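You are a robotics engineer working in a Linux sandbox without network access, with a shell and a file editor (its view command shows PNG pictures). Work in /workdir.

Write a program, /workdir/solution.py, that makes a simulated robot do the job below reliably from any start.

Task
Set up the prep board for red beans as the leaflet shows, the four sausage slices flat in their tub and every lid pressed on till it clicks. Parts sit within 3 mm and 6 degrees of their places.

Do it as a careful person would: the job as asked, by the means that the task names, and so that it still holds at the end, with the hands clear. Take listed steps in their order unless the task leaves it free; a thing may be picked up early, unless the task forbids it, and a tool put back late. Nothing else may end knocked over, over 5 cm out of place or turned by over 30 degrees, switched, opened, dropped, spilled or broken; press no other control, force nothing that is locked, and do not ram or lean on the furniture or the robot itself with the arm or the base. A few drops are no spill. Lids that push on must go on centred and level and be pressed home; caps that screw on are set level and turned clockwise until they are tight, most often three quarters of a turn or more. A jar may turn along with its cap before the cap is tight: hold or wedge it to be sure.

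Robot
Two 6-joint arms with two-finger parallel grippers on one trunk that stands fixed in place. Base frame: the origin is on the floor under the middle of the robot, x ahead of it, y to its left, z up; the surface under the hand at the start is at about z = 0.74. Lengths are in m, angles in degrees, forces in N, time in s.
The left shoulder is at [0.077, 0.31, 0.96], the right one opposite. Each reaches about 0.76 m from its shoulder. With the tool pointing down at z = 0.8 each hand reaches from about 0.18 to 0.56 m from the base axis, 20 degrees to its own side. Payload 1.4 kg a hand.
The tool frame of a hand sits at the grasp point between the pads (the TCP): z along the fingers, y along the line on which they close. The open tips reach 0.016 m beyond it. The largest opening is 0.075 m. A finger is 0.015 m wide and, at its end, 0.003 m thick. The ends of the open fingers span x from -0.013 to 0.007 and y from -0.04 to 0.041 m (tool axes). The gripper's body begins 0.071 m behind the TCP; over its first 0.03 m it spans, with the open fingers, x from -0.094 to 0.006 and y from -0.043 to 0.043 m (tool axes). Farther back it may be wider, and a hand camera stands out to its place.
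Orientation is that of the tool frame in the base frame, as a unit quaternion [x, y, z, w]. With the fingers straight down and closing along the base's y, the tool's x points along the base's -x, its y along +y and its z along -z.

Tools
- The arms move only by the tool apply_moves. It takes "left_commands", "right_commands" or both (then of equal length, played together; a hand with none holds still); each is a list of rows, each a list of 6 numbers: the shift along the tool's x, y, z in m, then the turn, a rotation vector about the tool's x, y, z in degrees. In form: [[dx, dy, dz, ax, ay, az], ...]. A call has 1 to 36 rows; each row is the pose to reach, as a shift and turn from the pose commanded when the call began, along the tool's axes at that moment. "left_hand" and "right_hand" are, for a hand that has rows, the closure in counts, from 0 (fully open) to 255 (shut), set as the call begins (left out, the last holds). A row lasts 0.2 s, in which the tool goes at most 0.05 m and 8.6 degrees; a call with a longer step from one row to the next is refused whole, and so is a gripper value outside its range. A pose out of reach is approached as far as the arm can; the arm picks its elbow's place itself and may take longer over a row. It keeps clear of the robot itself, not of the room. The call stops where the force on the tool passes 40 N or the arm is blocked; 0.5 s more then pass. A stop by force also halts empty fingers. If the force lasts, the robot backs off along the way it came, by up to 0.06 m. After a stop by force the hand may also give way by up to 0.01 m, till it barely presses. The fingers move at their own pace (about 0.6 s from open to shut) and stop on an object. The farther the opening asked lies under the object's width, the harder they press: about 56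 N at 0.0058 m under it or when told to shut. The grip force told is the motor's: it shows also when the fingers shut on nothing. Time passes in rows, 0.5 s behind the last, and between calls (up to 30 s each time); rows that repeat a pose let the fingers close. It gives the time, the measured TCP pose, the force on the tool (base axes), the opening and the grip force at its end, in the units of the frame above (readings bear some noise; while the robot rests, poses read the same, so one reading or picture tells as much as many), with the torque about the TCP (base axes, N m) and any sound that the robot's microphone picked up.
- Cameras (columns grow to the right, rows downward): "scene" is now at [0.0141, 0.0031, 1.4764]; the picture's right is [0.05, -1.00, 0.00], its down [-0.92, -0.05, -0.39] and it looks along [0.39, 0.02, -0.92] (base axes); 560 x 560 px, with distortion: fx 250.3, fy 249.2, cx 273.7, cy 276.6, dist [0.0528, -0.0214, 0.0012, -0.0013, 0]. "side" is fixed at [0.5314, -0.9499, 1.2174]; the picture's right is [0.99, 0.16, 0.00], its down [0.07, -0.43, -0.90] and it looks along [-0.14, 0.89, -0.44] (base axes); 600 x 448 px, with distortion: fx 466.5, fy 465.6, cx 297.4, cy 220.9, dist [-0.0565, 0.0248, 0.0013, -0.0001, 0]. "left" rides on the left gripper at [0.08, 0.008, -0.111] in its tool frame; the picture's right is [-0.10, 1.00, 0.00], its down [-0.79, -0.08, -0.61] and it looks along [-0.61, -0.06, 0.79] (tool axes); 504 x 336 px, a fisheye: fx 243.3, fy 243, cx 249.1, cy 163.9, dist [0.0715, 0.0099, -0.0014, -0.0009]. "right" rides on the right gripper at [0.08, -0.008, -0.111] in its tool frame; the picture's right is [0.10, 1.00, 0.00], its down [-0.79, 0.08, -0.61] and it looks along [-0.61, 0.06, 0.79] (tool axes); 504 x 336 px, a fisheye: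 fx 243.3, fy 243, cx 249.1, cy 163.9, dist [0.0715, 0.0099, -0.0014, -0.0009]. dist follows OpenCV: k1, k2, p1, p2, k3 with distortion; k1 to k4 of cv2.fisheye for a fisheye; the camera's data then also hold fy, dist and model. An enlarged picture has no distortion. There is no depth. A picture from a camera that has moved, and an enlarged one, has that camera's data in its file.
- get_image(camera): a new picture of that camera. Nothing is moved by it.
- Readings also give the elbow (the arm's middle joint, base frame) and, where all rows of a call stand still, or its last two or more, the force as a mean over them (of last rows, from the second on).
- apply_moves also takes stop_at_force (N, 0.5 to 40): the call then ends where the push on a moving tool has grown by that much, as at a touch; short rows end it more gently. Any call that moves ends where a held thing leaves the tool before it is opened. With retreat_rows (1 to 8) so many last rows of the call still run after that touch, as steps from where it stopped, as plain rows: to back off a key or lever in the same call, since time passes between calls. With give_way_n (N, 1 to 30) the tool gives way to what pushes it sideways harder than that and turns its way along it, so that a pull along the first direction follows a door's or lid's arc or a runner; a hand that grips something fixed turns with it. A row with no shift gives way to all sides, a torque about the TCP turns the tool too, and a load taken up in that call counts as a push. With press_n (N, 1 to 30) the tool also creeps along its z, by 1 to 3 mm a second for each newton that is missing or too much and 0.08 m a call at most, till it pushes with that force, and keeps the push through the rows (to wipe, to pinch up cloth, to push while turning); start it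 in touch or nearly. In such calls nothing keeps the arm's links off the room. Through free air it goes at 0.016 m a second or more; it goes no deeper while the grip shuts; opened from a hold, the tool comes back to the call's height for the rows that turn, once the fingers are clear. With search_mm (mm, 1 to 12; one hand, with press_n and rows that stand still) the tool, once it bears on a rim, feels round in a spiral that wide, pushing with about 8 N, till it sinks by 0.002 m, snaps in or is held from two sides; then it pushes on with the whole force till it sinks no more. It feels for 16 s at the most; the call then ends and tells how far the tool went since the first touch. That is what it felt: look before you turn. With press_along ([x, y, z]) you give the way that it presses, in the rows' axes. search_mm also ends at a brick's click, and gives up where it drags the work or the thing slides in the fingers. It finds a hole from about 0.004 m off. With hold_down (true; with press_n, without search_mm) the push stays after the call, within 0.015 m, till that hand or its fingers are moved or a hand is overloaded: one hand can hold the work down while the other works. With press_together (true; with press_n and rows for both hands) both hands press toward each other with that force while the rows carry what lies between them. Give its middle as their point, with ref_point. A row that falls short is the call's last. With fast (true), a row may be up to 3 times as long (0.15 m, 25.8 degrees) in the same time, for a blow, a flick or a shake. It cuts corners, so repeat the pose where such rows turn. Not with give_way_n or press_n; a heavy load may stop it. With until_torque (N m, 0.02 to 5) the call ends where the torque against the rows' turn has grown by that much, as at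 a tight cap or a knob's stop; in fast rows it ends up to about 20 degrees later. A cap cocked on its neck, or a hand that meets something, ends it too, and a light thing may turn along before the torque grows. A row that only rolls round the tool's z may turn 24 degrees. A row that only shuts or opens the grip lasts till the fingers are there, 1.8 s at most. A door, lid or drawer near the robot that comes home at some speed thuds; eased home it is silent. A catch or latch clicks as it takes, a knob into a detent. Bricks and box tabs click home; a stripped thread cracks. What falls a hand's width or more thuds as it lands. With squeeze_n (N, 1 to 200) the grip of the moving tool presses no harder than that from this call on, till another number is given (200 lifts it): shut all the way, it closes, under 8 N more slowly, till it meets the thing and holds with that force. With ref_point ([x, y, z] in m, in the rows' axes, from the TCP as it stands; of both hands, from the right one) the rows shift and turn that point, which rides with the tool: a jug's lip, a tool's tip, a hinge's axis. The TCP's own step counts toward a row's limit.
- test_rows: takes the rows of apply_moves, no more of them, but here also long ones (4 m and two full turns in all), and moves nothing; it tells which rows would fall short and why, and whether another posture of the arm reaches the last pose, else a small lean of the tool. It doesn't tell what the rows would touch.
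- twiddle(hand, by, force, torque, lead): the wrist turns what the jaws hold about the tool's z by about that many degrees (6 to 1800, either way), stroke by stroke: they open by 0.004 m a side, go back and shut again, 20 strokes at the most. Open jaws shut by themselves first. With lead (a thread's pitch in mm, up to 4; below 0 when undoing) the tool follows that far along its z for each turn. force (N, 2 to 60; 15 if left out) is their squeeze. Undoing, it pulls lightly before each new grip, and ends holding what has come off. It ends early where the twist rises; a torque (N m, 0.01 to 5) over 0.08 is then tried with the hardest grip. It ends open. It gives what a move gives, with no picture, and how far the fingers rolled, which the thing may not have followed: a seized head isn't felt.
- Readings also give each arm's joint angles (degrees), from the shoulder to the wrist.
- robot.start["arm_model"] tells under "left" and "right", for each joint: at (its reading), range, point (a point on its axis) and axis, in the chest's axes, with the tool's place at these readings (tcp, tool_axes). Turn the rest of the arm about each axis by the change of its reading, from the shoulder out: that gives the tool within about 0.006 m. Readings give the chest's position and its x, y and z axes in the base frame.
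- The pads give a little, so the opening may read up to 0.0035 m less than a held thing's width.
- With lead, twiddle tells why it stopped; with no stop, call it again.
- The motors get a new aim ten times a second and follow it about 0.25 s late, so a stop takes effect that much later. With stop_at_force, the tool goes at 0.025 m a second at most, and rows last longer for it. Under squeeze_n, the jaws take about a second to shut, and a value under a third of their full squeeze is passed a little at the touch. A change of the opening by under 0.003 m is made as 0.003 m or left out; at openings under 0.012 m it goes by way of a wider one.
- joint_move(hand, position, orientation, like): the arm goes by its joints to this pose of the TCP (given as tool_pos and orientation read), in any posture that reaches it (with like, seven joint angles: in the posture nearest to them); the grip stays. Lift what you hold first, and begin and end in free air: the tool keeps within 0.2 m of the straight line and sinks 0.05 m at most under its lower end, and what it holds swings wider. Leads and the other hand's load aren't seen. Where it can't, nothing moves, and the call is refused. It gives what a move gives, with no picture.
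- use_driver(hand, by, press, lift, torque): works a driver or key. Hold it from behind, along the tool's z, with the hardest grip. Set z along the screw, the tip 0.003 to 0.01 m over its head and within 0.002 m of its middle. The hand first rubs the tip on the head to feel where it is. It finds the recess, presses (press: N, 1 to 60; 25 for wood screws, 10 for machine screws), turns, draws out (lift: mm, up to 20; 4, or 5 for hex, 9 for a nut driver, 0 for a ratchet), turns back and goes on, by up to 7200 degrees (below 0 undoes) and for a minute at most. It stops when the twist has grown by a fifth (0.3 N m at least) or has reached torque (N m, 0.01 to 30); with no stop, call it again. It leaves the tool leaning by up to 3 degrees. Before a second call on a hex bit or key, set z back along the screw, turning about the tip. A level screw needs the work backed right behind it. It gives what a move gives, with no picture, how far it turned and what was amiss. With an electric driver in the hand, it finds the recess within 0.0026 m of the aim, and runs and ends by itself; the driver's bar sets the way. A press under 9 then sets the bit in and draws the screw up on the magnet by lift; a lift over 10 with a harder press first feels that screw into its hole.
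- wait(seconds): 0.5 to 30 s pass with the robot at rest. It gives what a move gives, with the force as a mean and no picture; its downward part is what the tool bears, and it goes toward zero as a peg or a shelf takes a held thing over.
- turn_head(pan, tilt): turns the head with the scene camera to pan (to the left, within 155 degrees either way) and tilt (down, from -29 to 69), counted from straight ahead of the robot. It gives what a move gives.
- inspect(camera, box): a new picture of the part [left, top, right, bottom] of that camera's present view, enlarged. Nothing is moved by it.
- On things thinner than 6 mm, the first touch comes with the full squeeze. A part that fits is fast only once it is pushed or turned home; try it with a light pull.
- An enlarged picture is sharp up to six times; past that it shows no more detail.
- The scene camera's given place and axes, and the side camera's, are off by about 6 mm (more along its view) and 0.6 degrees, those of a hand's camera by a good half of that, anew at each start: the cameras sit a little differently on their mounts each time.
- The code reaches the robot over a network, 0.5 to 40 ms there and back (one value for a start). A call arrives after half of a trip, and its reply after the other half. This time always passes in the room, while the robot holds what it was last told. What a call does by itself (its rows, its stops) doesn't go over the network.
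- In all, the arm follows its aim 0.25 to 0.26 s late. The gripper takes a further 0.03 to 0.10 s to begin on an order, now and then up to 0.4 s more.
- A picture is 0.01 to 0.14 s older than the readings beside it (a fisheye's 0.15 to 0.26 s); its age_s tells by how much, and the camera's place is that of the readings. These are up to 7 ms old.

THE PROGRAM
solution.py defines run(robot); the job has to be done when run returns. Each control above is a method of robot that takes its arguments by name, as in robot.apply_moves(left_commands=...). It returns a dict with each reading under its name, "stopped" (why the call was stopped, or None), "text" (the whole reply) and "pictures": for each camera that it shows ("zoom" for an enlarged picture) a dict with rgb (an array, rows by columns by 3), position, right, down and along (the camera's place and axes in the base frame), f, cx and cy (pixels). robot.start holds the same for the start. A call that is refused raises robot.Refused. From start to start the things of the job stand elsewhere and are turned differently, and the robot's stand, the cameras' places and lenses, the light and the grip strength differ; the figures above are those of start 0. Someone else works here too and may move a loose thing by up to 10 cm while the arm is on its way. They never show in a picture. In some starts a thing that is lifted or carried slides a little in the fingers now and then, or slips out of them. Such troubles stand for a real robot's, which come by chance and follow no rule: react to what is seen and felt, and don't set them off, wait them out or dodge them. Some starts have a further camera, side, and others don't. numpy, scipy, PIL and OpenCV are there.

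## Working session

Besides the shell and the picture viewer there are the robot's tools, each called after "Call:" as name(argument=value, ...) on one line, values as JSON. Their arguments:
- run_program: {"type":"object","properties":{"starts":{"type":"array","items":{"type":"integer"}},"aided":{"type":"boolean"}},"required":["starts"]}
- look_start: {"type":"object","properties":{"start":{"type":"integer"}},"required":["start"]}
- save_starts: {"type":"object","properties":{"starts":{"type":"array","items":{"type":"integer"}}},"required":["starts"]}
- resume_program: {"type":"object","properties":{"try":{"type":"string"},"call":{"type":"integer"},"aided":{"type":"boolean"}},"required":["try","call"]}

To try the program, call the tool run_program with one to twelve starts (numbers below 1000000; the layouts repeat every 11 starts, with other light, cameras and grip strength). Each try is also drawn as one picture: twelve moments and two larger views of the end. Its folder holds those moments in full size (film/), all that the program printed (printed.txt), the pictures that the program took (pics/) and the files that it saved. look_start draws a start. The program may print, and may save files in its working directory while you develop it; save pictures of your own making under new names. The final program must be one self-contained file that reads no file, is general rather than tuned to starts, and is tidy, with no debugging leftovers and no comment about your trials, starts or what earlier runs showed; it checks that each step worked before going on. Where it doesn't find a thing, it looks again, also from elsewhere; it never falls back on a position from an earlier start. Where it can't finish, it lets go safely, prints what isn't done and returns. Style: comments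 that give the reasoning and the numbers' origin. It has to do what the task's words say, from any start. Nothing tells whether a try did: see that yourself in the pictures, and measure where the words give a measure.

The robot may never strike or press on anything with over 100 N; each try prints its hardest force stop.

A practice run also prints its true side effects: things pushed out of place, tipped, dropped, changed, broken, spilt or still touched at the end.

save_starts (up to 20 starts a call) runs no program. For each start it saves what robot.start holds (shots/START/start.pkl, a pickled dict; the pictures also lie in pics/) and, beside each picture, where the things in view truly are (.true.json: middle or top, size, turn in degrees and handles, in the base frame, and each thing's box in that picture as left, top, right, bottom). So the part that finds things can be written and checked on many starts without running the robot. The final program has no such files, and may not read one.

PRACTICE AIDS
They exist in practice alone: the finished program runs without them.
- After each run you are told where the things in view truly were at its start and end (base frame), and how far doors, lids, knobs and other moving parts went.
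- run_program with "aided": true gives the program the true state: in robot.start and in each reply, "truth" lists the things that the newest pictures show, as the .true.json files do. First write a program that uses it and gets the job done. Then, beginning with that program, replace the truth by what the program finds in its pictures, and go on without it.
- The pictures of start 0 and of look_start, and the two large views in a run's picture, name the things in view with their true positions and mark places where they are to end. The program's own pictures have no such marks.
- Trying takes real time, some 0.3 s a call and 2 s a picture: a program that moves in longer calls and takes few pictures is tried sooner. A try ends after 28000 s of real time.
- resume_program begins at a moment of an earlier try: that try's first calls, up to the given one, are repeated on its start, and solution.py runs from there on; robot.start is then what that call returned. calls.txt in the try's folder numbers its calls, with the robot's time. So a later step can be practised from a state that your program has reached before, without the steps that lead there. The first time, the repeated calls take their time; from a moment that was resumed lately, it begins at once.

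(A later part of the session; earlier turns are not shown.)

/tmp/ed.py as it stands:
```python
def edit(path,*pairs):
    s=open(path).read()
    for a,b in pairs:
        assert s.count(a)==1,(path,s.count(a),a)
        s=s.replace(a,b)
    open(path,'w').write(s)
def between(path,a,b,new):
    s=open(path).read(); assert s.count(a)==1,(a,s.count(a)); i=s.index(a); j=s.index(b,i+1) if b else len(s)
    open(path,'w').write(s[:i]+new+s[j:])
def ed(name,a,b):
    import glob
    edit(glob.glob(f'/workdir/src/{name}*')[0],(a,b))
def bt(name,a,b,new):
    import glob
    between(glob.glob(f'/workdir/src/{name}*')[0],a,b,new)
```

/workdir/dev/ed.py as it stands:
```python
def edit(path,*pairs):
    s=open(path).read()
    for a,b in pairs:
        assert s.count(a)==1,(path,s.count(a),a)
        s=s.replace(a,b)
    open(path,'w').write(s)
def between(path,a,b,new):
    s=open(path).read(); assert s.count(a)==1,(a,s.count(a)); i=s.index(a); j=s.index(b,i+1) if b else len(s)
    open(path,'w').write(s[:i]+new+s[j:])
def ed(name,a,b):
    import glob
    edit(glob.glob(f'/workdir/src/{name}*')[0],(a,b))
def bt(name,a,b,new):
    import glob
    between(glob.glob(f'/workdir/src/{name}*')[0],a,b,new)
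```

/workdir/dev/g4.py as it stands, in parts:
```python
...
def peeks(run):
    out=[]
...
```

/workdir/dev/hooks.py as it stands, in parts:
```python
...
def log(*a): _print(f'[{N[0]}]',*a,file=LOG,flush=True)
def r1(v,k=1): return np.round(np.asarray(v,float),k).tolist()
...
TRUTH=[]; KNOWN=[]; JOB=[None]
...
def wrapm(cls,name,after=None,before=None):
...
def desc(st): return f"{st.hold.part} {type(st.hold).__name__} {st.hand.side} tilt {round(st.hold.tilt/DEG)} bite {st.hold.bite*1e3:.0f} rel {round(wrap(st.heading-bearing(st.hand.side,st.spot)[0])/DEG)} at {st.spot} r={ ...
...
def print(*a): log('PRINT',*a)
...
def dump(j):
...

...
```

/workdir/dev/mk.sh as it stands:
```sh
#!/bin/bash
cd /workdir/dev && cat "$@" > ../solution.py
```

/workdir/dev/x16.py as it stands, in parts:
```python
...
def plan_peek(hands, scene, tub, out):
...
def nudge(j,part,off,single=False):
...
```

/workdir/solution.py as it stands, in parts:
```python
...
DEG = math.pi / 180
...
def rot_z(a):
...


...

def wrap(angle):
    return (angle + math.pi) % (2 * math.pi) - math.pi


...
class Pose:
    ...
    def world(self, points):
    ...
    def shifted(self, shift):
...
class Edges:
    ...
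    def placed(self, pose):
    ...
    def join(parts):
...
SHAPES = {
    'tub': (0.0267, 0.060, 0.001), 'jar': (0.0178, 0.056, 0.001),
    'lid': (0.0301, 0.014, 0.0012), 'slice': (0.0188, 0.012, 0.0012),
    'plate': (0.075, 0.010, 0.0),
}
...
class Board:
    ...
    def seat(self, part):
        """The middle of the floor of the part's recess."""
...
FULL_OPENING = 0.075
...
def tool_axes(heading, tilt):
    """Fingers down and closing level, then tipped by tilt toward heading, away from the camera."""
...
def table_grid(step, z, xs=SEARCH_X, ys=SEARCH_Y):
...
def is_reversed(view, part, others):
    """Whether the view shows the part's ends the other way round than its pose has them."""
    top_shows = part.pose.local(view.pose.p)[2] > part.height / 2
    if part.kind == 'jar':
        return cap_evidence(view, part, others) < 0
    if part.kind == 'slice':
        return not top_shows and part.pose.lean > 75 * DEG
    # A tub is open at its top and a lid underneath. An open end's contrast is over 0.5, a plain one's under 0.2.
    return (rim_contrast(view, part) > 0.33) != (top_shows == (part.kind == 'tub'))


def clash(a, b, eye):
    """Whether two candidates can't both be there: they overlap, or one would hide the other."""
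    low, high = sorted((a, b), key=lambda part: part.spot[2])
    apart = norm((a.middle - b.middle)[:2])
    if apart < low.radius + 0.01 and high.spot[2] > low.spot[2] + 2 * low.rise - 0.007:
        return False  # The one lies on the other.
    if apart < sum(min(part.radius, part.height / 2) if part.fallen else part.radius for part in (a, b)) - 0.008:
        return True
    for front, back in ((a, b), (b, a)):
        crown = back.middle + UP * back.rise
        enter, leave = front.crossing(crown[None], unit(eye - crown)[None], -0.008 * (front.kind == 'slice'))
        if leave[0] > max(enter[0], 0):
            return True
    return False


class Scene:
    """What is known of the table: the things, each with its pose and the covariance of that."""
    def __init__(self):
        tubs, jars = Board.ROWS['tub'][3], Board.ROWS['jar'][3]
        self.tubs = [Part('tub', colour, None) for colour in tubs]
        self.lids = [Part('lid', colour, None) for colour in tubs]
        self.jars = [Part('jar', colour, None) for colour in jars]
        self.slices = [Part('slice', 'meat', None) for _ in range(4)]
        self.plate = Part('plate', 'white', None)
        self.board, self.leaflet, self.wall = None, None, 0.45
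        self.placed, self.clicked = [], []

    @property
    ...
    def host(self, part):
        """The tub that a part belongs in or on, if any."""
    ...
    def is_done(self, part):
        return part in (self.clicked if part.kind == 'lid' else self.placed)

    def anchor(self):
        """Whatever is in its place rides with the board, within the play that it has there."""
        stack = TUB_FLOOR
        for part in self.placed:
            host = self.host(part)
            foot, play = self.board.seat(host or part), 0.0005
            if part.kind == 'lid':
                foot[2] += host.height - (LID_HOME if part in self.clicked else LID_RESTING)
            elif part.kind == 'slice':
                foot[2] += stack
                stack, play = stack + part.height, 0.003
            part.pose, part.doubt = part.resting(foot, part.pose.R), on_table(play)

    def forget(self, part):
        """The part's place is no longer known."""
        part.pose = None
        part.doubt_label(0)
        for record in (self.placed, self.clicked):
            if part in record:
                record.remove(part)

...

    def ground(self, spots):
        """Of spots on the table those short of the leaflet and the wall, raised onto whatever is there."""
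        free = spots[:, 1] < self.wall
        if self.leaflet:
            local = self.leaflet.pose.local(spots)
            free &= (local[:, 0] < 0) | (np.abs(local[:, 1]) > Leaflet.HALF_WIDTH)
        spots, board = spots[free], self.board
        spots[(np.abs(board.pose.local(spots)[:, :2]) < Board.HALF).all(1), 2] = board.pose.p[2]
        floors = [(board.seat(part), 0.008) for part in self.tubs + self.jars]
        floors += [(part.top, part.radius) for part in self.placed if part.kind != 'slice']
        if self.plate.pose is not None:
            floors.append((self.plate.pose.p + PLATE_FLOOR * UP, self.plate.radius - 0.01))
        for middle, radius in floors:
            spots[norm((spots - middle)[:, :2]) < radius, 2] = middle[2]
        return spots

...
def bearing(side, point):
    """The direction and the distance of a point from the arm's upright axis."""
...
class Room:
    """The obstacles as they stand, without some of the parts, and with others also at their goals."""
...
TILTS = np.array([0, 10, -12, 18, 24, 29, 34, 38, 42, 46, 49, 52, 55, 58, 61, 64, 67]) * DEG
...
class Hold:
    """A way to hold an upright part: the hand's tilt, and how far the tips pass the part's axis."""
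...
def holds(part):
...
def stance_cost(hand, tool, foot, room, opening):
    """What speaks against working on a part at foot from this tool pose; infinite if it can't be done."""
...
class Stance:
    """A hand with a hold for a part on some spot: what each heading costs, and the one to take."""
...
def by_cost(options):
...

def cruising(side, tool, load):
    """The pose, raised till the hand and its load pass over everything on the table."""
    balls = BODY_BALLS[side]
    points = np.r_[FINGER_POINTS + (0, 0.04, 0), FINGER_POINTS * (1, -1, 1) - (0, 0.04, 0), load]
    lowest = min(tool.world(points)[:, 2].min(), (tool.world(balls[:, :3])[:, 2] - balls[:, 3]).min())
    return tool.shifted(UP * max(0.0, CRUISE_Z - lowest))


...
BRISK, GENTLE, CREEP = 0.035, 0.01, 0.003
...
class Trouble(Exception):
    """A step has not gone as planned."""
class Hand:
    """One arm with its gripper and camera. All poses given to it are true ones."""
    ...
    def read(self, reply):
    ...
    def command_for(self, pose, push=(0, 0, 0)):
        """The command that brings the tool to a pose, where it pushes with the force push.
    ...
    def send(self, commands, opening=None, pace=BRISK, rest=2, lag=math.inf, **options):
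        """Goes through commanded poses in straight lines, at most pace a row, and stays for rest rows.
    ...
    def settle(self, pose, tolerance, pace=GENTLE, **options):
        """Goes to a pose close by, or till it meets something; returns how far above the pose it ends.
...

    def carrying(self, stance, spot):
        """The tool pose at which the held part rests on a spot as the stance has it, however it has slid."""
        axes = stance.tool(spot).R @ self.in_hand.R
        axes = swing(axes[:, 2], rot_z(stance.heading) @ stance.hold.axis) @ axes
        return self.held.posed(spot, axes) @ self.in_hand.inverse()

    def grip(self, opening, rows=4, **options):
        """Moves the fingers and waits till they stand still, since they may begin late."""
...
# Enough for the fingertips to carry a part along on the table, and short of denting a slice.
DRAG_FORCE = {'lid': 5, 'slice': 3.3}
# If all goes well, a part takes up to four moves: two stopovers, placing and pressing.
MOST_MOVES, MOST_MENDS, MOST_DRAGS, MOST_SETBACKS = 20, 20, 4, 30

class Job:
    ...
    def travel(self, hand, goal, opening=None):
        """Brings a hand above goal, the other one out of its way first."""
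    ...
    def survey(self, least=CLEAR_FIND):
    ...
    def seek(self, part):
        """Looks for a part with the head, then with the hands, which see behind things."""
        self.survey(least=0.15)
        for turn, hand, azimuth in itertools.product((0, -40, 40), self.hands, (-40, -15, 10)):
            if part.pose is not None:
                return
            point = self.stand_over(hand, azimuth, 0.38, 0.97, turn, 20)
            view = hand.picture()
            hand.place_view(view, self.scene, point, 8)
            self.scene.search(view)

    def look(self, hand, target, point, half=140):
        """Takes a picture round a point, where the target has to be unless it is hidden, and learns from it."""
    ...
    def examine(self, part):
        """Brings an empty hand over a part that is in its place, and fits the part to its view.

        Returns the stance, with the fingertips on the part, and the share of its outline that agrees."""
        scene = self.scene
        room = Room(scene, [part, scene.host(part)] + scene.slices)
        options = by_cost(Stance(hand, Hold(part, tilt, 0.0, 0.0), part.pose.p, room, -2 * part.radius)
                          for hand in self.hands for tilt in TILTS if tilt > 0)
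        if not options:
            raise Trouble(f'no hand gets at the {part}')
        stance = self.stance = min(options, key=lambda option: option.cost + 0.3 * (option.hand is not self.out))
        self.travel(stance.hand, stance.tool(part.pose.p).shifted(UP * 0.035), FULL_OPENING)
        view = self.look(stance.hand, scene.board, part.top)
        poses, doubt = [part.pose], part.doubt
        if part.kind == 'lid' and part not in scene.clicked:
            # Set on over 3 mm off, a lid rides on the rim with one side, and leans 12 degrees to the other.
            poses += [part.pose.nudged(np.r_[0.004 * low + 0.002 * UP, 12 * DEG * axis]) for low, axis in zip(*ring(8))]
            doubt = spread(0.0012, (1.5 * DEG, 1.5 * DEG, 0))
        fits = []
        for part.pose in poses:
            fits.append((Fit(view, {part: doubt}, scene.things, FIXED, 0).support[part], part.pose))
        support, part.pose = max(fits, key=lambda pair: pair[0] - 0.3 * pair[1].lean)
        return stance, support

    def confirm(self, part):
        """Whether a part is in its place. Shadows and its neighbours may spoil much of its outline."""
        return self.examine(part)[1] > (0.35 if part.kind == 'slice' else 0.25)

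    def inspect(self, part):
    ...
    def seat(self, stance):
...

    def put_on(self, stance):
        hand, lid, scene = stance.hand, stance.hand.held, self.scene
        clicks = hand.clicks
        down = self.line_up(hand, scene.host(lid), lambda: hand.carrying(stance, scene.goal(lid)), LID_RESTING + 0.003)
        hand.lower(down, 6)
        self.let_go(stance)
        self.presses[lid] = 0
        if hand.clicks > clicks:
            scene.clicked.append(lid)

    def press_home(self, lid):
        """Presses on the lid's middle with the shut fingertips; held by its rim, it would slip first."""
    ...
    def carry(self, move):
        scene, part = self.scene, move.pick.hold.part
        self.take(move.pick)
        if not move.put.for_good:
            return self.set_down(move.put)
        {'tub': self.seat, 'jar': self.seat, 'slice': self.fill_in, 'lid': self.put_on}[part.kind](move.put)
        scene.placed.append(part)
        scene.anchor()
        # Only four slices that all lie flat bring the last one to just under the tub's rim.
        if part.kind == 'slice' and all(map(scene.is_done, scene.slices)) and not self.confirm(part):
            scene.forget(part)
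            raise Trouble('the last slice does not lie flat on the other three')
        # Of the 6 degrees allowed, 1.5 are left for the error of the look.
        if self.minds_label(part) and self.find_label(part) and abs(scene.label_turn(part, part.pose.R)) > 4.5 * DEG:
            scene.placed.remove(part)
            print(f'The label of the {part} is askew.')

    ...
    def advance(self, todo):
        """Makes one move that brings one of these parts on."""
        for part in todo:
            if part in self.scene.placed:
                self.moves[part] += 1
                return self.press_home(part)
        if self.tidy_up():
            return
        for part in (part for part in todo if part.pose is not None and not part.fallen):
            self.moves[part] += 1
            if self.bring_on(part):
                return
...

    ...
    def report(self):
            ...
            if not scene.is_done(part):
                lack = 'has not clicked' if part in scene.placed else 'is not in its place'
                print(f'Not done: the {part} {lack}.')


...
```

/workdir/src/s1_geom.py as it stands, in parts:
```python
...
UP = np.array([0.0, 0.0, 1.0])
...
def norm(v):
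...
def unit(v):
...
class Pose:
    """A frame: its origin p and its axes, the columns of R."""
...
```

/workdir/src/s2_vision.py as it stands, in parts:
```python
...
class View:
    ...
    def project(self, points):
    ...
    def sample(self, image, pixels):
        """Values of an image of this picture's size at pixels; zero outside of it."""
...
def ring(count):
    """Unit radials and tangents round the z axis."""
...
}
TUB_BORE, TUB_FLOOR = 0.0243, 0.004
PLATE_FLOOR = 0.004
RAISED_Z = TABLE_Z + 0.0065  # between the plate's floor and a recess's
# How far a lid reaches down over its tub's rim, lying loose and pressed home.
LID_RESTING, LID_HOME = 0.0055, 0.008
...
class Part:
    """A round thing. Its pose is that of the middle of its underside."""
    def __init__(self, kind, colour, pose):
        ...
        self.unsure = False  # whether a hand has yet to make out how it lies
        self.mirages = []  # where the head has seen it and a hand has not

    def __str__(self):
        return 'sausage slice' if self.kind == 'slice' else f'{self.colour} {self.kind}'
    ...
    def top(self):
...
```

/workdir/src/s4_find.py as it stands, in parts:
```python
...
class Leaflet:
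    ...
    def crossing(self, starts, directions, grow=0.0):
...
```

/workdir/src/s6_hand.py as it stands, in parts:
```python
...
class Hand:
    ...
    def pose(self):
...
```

View /workdir/pics/c1.png

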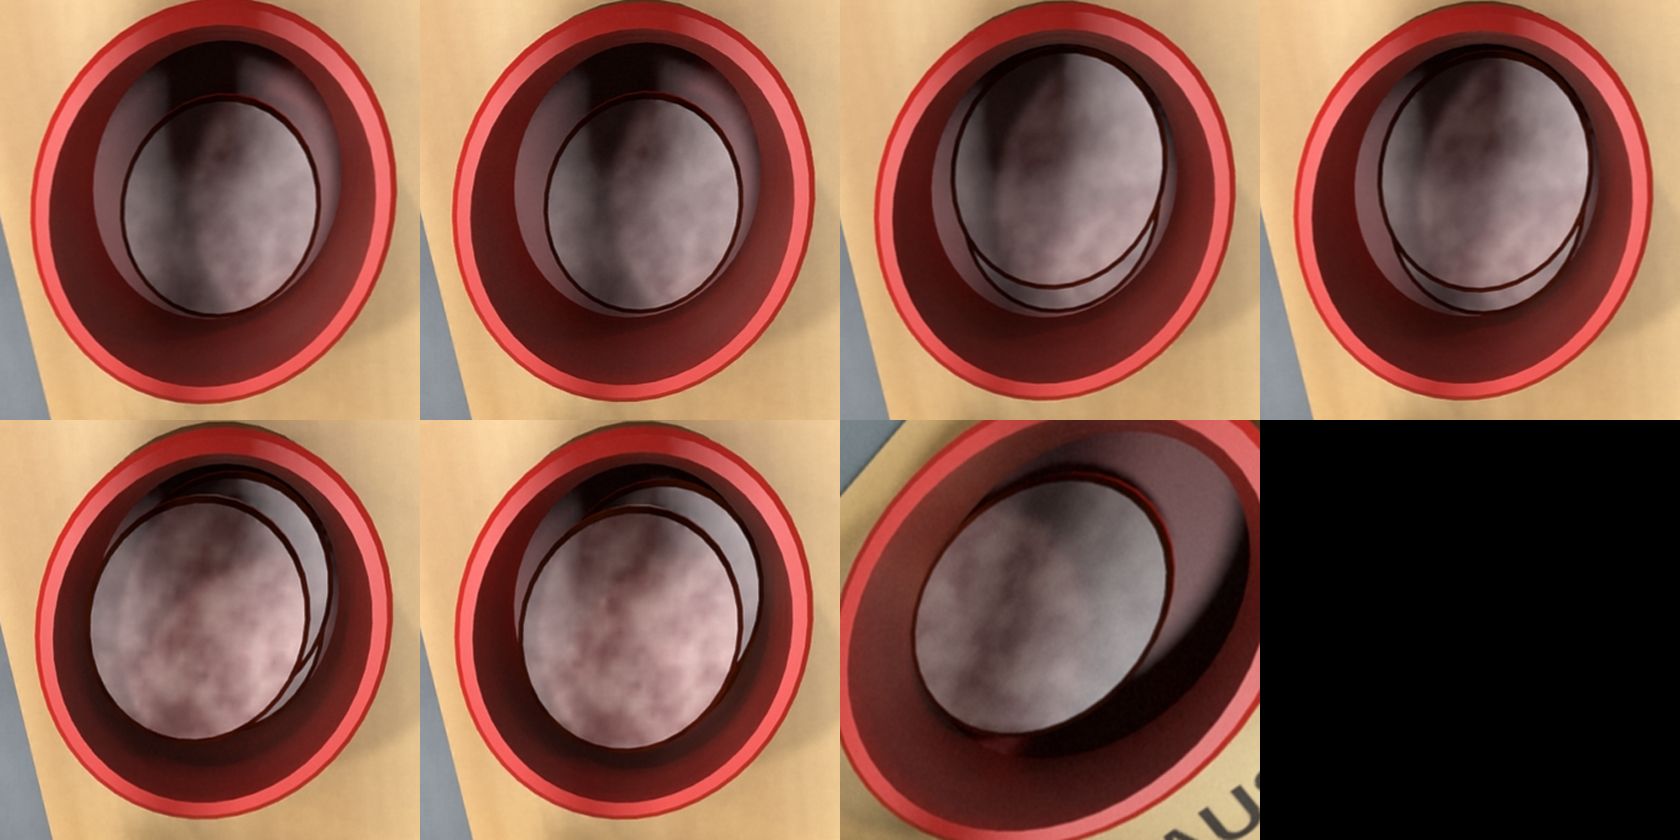

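```bash
cd /workdir/dev; python - <<'E'
from ed import *
ed('s2',"TUB_BORE, TUB_FLOOR = 0.0243, 0.004\n","""TUB_BORE, TUB_FLOOR = 0.0243, 0.004
# A slice's pale face is ringed by its dark skin. In a stack, each takes up a little more than its height.
SLICE_FACE, SLICE_PITCH = 0.0178, 0.0126
""")
ed('s2',"        self.mirages = []  # where the head has seen it and a hand has not\n","""        self.mirages = []  # where the head has seen it and a hand has not
        self.offset = np.zeros(3)  # how far a slice in its tub lies from the tub's axis
""")
E
grep -n "def table_grid" -A8 ../src/s4_find.py
cat > g5.py <<'E'
from g4 import *
def face_evidence(view, tub, level, above):
    """How well a view down into the tub shows a slice's face at this level, for each offset that it may have."""
    grid = np.arange(-0.006, 0.0061, 0.00025)
    offsets = np.array([(x, y, 0) for x in grid for y in grid if math.hypot(x, y) < 0.0061])
    radial = ring(48)[0]
    rims = tub.pose.p + UP * (TUB_FLOOR + (level + 1) * SLICE_PITCH) + offsets[:, None] + radial * FACE
    face, skin = (view.sample(view.tones, view.project(rims + radial * out))[..., 0] for out in (-0.0005, 0.0005))
    starts = rims.reshape(-1, 3)
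    sights = unit(view.pose.p - starts)
    exits = starts + sights * (tub.top[2] - starts[:, 2:]) / sights[:, 2:]
    shown = norm(exits - tub.top) < TUB_BORE - 0.0005
    for other in above:
        enter, leave = other.crossing(starts, sights, 0.0005)
        shown &= leave < enter
    return offsets, ((np.clip((face - skin) / 0.4, 0, 1) - 0.4) * shown.reshape(face.shape)).mean(1) / 0.6
if __name__=='__main__':
  D=peeks('049_start68')[:7]+peeks('049_start77')
  for v,P in D:
    tub=Part('tub','red',Pose(P['tub'])); k=P['k']-1; row=[]
    for FACE in (.0172,.0175,.0178,.0181,.0184):
        o,e=face_evidence(v,tub,k,[]); row.append(round(float(e.max()),2))
    FACE=.0178
    print(row,'other levels',[round(float(face_evidence(v,tub,l,[])[1].max()),2) for l in (k-1,k+1)],sorted(P['true'],key=lambda a:-a[2]))
    above=[]
    for l in range(k,-1,-1):
        o,e=face_evidence(v,tub,l,above); i=e.argmax(); print('    ',l,np.round(o[i,:2]*1e3,2),round(float(e[i]),2))
        above.append(Part('slice','meat',Pose(tub.pose.p+o[i]+UP*(TUB_FLOOR+l*SLICE_PITCH))))
E
time python g5.py
```

```text
29:def table_grid(step, z, xs=SEARCH_X, ys=SEARCH_Y):
30-    x, y = np.meshgrid(np.arange(*xs, step), np.arange(*ys, step), indexing='ij')
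31-    return np.stack([x, y, np.full_like(x, z)], -1)
32-
33-
34-def table_tone(view, spots=None):
35-    """The tone at most of these spots; by default at most of the space before the robot."""
36-    if spots is None:
37-        spots = table_grid(0.015, TABLE_Z, (0.25, 0.7), (-0.4, 0.4))
[0.65, 1.0, 0.99, 0.5, 0.31] other levels [0.17, 0.34] [[3, 0, -20]]
     0 [2.75 0.75] 0.99
[0.77, 1.0, 0.99, 0.34, 0.4] other levels [0.18, 0.36] [[3, 1, -20]]
     0 [2.25 1.5 ] 0.99
[0.26, 1.0, 1.0, 0.92, 0.25] other levels [0.21, 0.31] [[-4, 1, -7], [3, 1, -20]]
     1 [-4.25  1.5 ] 1.0
     0 [2.25 1.75] 0.4
[0.28, 1.0, 1.0, 0.93, 0.24] other levels [0.21, 0.29] [[-3, 2, -7], [3, 2, -20]]
     1 [-3.5   2.25] 1.0
     0 [3.  2.5] 0.4
[0.4, 1.0, 1.0, 1.0, 0.32] other levels [0.23, 0.3] [[0, -2, 5], [-3, 2, -7], [3, 2, -20]]
     2 [-1.  -2.5] 1.0
     1 [-3.75  3.  ] 0.39
     0 [1.5 5. ] 0.16
[0.34, 1.0, 1.0, 1.0, 0.28] other levels [0.25, 0.15] [[1, -1, 5], [-1, 4, -7], [4, 3, -20]]
     2 [ 0.75 -0.5 ] 1.0
     1 [-2.25  4.75] 0.42
     0 [-3.   -4.75] 0.15
[0.29, 1.0, 1.0, 1.0, 0.56] other levels [0.09, 0.29] [[4, 3, -20]]
     0 [3.5 2.5] 1.0
real	0m1.674s
user	0m1.506s
sys	0m0.323s
```

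```bash
cd /workdir/dev; python - <<'E'
from ed import *
ed('s2',"        self.offset = np.zeros(3)  # how far a slice in its tub lies from the tub's axis\n","")
ed('s2',"SLICE_FACE, SLICE_PITCH = 0.0178, 0.0126\n","SLICE_FACE, SLICE_PITCH = 0.0178, 0.0126\nSLICE_PLAY = TUB_BORE - SHAPES['slice'][0]\n")
ed('s4',"def clash(a, b, eye):",'''def find_slice(view, tub, level, above=()):
    """Looks down into the tub for the slice at a level, under those with the offsets above.

    Returns about what share of its face's edge shows, and its offset from the tub's axis."""
    offsets = table_grid(0.00025, 0, *[(-0.006, 0.0061)] * 2).reshape(-1, 3)
    offsets, radial = offsets[norm(offsets) < SLICE_PLAY + 0.0006], ring(48)[0]
    middle = tub.pose.p + UP * (TUB_FLOOR + (level + 1) * SLICE_PITCH)
    rims = middle + offsets[:, None] + radial * SLICE_FACE
    face, skin = (view.sample(view.tones, view.project(rims + radial * out))[..., 0] for out in (-0.0005, 0.0005))
    sights = (view.pose.p - rims) / (view.pose.p - middle)[2]
    shown = norm(rims + sights * (tub.top - middle)[2] - tub.top) < TUB_BORE - 0.0005
    for floors, offset in enumerate(above):
        for rise in np.array([floors, floors + 1]) * SLICE_PITCH:
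            shown &= norm(rims + (sights - UP) * rise - middle - offset) > SHAPES['slice'][0] + 0.0005
    # Where the edge should show and doesn't, that counts against it.
    share = ((np.clip((face - skin) / 0.4, 0, 1) - 0.4) * shown).mean(1) / 0.6
    best = (share > share.max() - 0.05) & (norm(offsets - offsets[share.argmax()]) < 0.0012)
    return share.max(), offsets[best].mean(0)


def drawn_along(stack, shift):
    """The offsets of a stack's slices after the top one has been shifted.

    They slide more easily on the tub's floor than on each other, so each takes
    the one under it along, as far as the tub's wall lets that go."""
    ends = []
    for offset in stack[::-1]:
        ends.append(at_most(offset + shift, SLICE_PLAY))
        shift = ends[-1] - offset
    return ends[::-1]


def clash(a, b, eye):''')
ed('s1',"def wrap(angle):",'''def at_most(v, length):
    return unit(v) * min(norm(v), length)


def wrap(angle):''')
ed('s4',"        self.placed, self.clicked = [], []\n","""        self.placed, self.clicked, self.centred = [], [], []
        self.stack = []  # the offsets from its axis of the slices seen in the tub, from the bottom up
""")
ed('s4',"        return part in (self.clicked if part.kind == 'lid' else self.placed)\n","        return part in {'lid': self.clicked, 'slice': self.centred}.get(part.kind, self.placed)\n")
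ed('s4',"stack, play = stack + part.height, 0.003","stack, play = stack + SLICE_PITCH, 0.003")
ed('s4',"for record in (self.placed, self.clicked):","for record in (self.placed, self.clicked, self.centred):")
ed('s4',"    def ground(self, spots):",'''    def see_stack(self, view):
        """Takes from a view down into their tub where the slices lie; returns how many it holds."""
        tub = self.tubs[-1]
        tops = [find_slice(view, tub, level) for level in range(len(self.slices))]
        # Only a slice that lies flat and on top shows all round; at a wrong level, under 0.4 of it agrees.
        count = int(np.argmax([0.5] + [share for share, _ in tops]))
        if count:
            top = tops[count - 1][1]
            if count == len(self.stack):
                self.stack = drawn_along(self.stack, top - self.stack[-1])
            self.stack = (self.stack + [np.zeros(3)] * count)[:count - 1] + [top]
        for level in reversed(range(count - 1)):
            # A lower one shows only if it sticks out by some millimetres.
            share, offset = find_slice(view, tub, level, self.stack[level + 1:])
            if share > 0.28:
                self.stack[level] = offset
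        return count

    def ground(self, spots):''')
ed('s5',"def cruising(side, tool, load):",'''def plan_peek(hands, scene, tub, at_hand):
    """A hand, by preference the one at hand, and its pose for looking down into a tub, or None."""
    room, best = Room(scene), (math.inf, None)
    for hand, tilt, roll, slant in itertools.product(hands, range(-20, 41, 10), range(-90, 91, 30), (0, 6, 12, 18)):
        axes = tool_axes(bearing(hand.side, tub.top)[0], tilt * DEG) @ rot_z(roll * DEG)
        camera = Pose(R=axes) @ hand.mount
        sight = unit(math.tan(slant * DEG) * unit(camera.R[:, 2] * (1, 1, 0)) - UP)
        across, down, along = sight @ camera.R
        # The fingers fill the picture's lower half. From 0.17 m, they just clear the tub.
        if abs(math.atan2(across, along)) < 38 * DEG and -27 * DEG < math.asin(down) < 0:
            tool = Pose(tub.top - 0.17 * sight - camera.p, axes)
            cost = stance_cost(hand, tool, tub.top, room, FULL_OPENING) + (slant / 12) ** 2 + (hand is not at_hand)
            best = min(best, (cost, (hand, tool)), key=lambda pair: pair[0])
    return best[1]


def enclose(offsets):
    """The middle and the radius of the smallest circle round some offsets."""
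    middle, radius = cv2.minEnclosingCircle(np.float32(offsets)[:, :2] * 1e4)
    return np.r_[middle, 0] / 1e4, radius / 1e4


def plan_shift(stack, may_square):
    """How to shift the top slice so that the whole stack comes nearer to the tub's axis.

    Slices that lie over 3 mm apart are first squared up against the tub's wall."""
    middle, radius = enclose(stack)
    if may_square and radius > 0.0015:
        shifts = ring(36)[0] * SLICE_PLAY - stack[-1]
        radii = np.array([enclose(drawn_along(stack, shift))[1] for shift in shifts])
        best = (radii + 0.05 * norm(shifts)).argmin()
        if radii[best] < radius - 0.0005:
            return shifts[best]
    return -middle


def plan_nudge(hands, scene, part, at_hand):
    """A stance with the shut fingertips on the top slice in its tub, or None.

    The fingers make a wedge that stands upright at a tilt of 26 degrees. So tilted, they
    go 41 mm into the tub, which is enough for all slices but the lowest."""
    tub = scene.host(part)
    room, depth = Room(scene, [tub] + scene.slices), (tub.top - part.top)[2]
    bites = 1.2 * depth * np.tan(TILTS - 26 * DEG)
    options = by_cost(Stance(hand, Hold(part, tilt, bite, 0.0), part.pose.p, room, -2 * part.radius)
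                      for hand in hands for tilt, bite in zip(TILTS, bites) if tilt > 0 and abs(bite) < 0.006)
    if options and depth < 0.038:
        return min(options, key=lambda option: option.cost + (option.hand is not at_hand))
    return None


def cruising(side, tool, load):''')
ed('s6',"    def carrying(self, stance, spot):",'''    def nudge(self, start, shift, force):
        """Rests the fingertips on a slice at the pose start with this force, and draws it along by a small shift.

        A steep arm gives by only 0.4 mm a newton, so the push is felt for step by step.
        Sticking joints trail unevenly, so it is the readings that tell when the shift is made."""
        lead, moved, origin = UP * 0.003, np.zeros(3), None
        self.settle(start.shifted(lead), 0.001, CREEP)
        free = self.force[2]
        for _ in range(30):
            self.send([self.command_for(start.shifted(lead), -force * UP)], pace=CREEP)
            lack, tips = force + free - self.force[2], self.pose.world(self.business_end)
            if origin is None and lack < force / 2:
                origin = tips
            if origin is not None:
                moved = (tips - origin) * (1, 1, 0)
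                # It runs on a little as the push is taken off.
                if (shift - moved) @ unit(shift) < 0.0004 or lead @ unit(shift) > norm(shift) + 0.004:
                    break
                lead = lead + at_most(shift - moved, 0.001) * (lack < force / 2)
            lead = lead - UP * np.clip(0.0003 * lack, -0.001, 0.0007)
        self.send([self.command_for(start.shifted(moved + UP * 0.005))], pace=0.005)

    def carrying(self, stance, spot):''')
ed('s7',"DRAG_FORCE = {'lid': 5, 'slice': 3.3}\n","DRAG_FORCE = {'lid': 5, 'slice': 3.3}\nNUDGE_FORCE = 2.3\n")
ed('s7',"""        room = Room(scene, [part, scene.host(part)] + scene.slices)
        options""","""        room = Room(scene, [part, scene.host(part)] + scene.slices)
        options""")
ed('s7',"        return self.examine(part)[1] > (0.35 if part.kind == 'slice' else 0.25)\n",'''        return self.examine(part)[1] > 0.25

    def peek(self):
        """Looks down into the slices' tub, and brings the record of what it holds in line with that."""
        scene, tub = self.scene, self.scene.tubs[-1]
        plan = plan_peek(self.hands, scene, tub, self.out)
        if not plan:
            raise Trouble(f'no hand can look into the {tub}')
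        hand, tool = plan
        self.travel(hand, tool, FULL_OPENING)
        self.look(hand, tub, tub.top, 0)
        count = scene.see_stack(self.look(hand, tub, tub.top, 60))
        inside = [part for part in scene.placed if part.kind == 'slice']
        if count < len(inside):
            scene.forget(inside[-1])
            raise Trouble(f'a {inside[-1]} does not lie flat in its tub')
        # One that was lost on the way may have fallen in.
        for part in [part for part in scene.slices if part.pose is None][:count - len(inside)]:
            part.pose, part.unsure = Pose(), False
            scene.placed.append(part)
        scene.anchor()
''')
ed('s7',"""        self.survey(least=0.15)
""","""        if part.kind == 'slice':
            self.peek()
        self.survey(least=0.15)
""")
ed('s7',"    def put_on(self, stance):",'''    def centre(self, part):
        """Looks where a slice has landed in its tub, and nudges the stack if any of it lies off the axis."""
        scene = self.scene
        self.peek()
        inside = [other for other in scene.placed if other.kind == 'slice']
        # Of the 3 mm allowed, 1 is left for the tub's own play, but less with each nudge that didn't do.
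        if norm(scene.stack).max() < min(0.002 + 0.0001 * self.presses[part], 0.0028):
            scene.centred = inside
            return
        stance = plan_nudge(self.hands, scene, inside[-1], self.out)
        # A stroke of 7 mm keeps the fingers off the tub's rim.
        shift = at_most(plan_shift(scene.stack, self.presses[part] < 4), 0.007)
        if not stance or norm(shift) < 0.0003:
            # It is left for the next slice to take along.
            self.moves[part] = MOST_MOVES
            return
        self.presses[part] += 1
        self.stance, hand, tub = stance, stance.hand, scene.host(part)
        self.travel(hand, stance.tool(stance.spot), FULL_OPENING)
        self.look(hand, tub, tub.top)
        hand.grip(0, squeeze_n=40)
        start = stance.tool(tub.pose.p + UP * (TUB_FLOOR + len(inside) * SLICE_PITCH - part.height) - shift / 2)
        hand.settle(stance.tool(tub.top - UP * (part.height - 0.005) - shift / 2), 0.0015)
        hand.nudge(start, shift, NUDGE_FORCE)

    def put_on(self, stance):''')
ed('s7',"""        # Only four slices that all lie flat bring the last one to just under the tub's rim.
        if part.kind == 'slice' and all(map(scene.is_done, scene.slices)) and not self.confirm(part):
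            scene.forget(part)
            raise Trouble('the last slice does not lie flat on the other three')
""","")
ed('s7',"                return self.press_home(part)\n","                return self.press_home(part) if part.kind == 'lid' else self.centre(part)\n")
ed('s7',"""                lack = 'has not clicked' if part in scene.placed else 'is not in its place'
""","""                last = 'has not clicked' if part.kind == 'lid' else "lies off its tub's axis"
                lack = last if part in scene.placed else 'is not in its place'
""")
E
cat > g6.py <<'E'
from g4 import *
sc=Scene()
for v,P in peeks('049_start68')[:6]+peeks('049_start77'):
    if P['true']==[[4,3,-20]]: sc.stack=[]
    sc.tubs[-1].pose=Pose(P['tub']); t=time.time(); n=sc.see_stack(v)
    print(n,np.round(np.array(sc.stack)[:,:2]*1e3,1).tolist(),[a[:2] for a in sorted(P['true'],key=lambda a:a[2])],round(time.time()-t,2),np.round(plan_shift(sc.stack,True)*1e3,1))
# the plan on made-up stacks
rng=np.random.default_rng(0); worst=[]; cnt=[]
for _ in range(300):
    st=[]; m=0
    for k in range(4):
        st.append(at_most(np.r_[rng.normal(0,.003 if rng.random()<.3 else .001,2),0],SLICE_PLAY))
        for n in range(12):
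            if norm(st).max()<min(.002+.0001*n,.0028) or k==0: break
            s=at_most(plan_shift(st,n<4),.007)
            if norm(s)<.0003: break
            st=drawn_along(st,s+np.r_[rng.normal(0,.0005,2),0]); m+=1
    worst.append(norm(st).max()); cnt.append(m)
print(np.percentile(worst,[50,90,99,100])*1e3,np.percentile(cnt,[50,90,99,100]))
E
python g6.py
cat >> hooks.py <<'E'
PK=[]
def _ss(sc,n,v):
    tub=sc.tubs[-1]; t=[t for t in TRUTH if t['name']=='sausage tub']
    S=t and sorted([(np.round((np.array(s['centre'])-t[0]['centre'])*1e3).astype(int).tolist()) for s in TRUTH if s['name']=='thick sausage slice' and norm(np.array(s['centre'])[:2]-t[0]['centre'][:2])<.01],key=lambda a:a[2])
    log('PEEK',n,r1([find_slice(v,tub,l)[0] for l in range(4)],2),r1(np.reshape(sc.stack,(-1,3))[:,:2]*1e3),'true',[a[:2] for a in S],'tub-seat',r1((tub.pose.p-sc.board.seat(tub))[:2]*1e3),'eye',r1((v.pose.p-tub.top)*1e3,0))
    PK.append(dict(n=N[0],rgb=v.rgb,focal=v.focal,centre=v.centre,pose=(v.pose.p,v.pose.R),tub=tub.pose.p,seat=sc.board.seat(tub),k=n,true=S)); pickle.dump(PK,open('peek.pkl','wb'))
wrapm(Scene,'see_stack',_ss)
def _n0(h,start,shift,f): log('NUDGE',r1(shift[:2]*1e3),desc(JOB[0].stance)); h._tr=[]; h._s=start
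def _n1(h,r,start,shift,f): log('NUDGED',' '.join(h._tr)); h._tr=None
wrapm(Hand,'nudge',_n1,_n0)
def _tr(h,r,*a,**k):
    if getattr(h,'_tr',None) is not None:
        d=(h.pose.world(h.business_end)-h._s.world(h.business_end))*1e3; h._tr.append(f'({d[0]:.1f},{d[1]:.1f},{d[2]:.1f}|{h.force[2]:.1f})')
wrapm(Hand,'send',_tr)
wrapm(Job,'fill_in',lambda j,r,st:log('DROPPED at',r1((st.hold.part.pose.p-j.scene.tubs[-1].top)*1e3)))
E
cat > x17.py <<'E'
# only the red tub and the slices, half of them dropped 3.5 mm off; ends by raising, so that it never is the fallback
LIMIT[:]=[520,1150]
_RN=np.random.default_rng()
_fi=Job.fill_in; _carrying=Hand.carrying
def fill_in(self,stance):
    off=rot_z(_RN.uniform(0,6.28))@(.0035*(_RN.random()<.6),0,0); log('OFF',r1(off*1e3))
    Hand.carrying=lambda h,st,spot:_carrying(h,st,spot+off)
    try: _fi(self,stance)
    finally: Hand.carrying=_carrying
Job.fill_in=fill_in
_run=run
def run(robot):
    Job.tidy_up=lambda j,f=Job.tidy_up:(j.mends.update({l:MOST_MENDS for l in j.scene.lids+j.scene.jars+j.scene.tubs[:3]}),f(j))[1]
    def pending(j,f=Job.pending):
        for p in j.scene.tubs[:3]+j.scene.lids+j.scene.jars: j.moves[p]=MOST_MOVES
        return f(j)
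    Job.pending=pending; Job.report=lambda j:None
    _run(robot)
    raise SystemExit('experiment over')
E
./mk.sh ../src/s*.py hooks.py x17.py; python -c "import ast;ast.parse(open('../solution.py').read())"
```

```text
1 [[2.8, 0.9]] [[3, 0]] 0.08 [-2.8 -0.9 -0. ]
1 [[2.4, 1.5]] [[3, 1]] 0.07 [-2.4 -1.5 -0. ]
2 [[2.2, 1.6], [-4.2, 1.6]] [[3, 1], [-4, 1]] 0.09 [ 9.7 -1.1  0. ]
2 [[2.8, 2.4], [-3.5, 2.5]] [[3, 2], [-3, 2]] 0.09 [ 9.  -2.9  0. ]
3 [[2.8, 2.4], [-3.4, 2.4], [-0.8, -2.4]] [[3, 2], [-3, 2], [0, -2]] 0.12 [5.3 5.5 0. ]
3 [[4.0, 3.8], [-1.9, 4.4], [1.0, -0.3]] [[4, 3], [-1, 4], [1, -1]] 0.12 [3.5 3.5 0. ]
1 [[3.7, 2.8]] [[4, 3]] 0.07 [-3.7 -2.8 -0. ]
[1.5964 1.9513 2.1893 2.2169] [ 3.    5.    6.02 10.  ]
```

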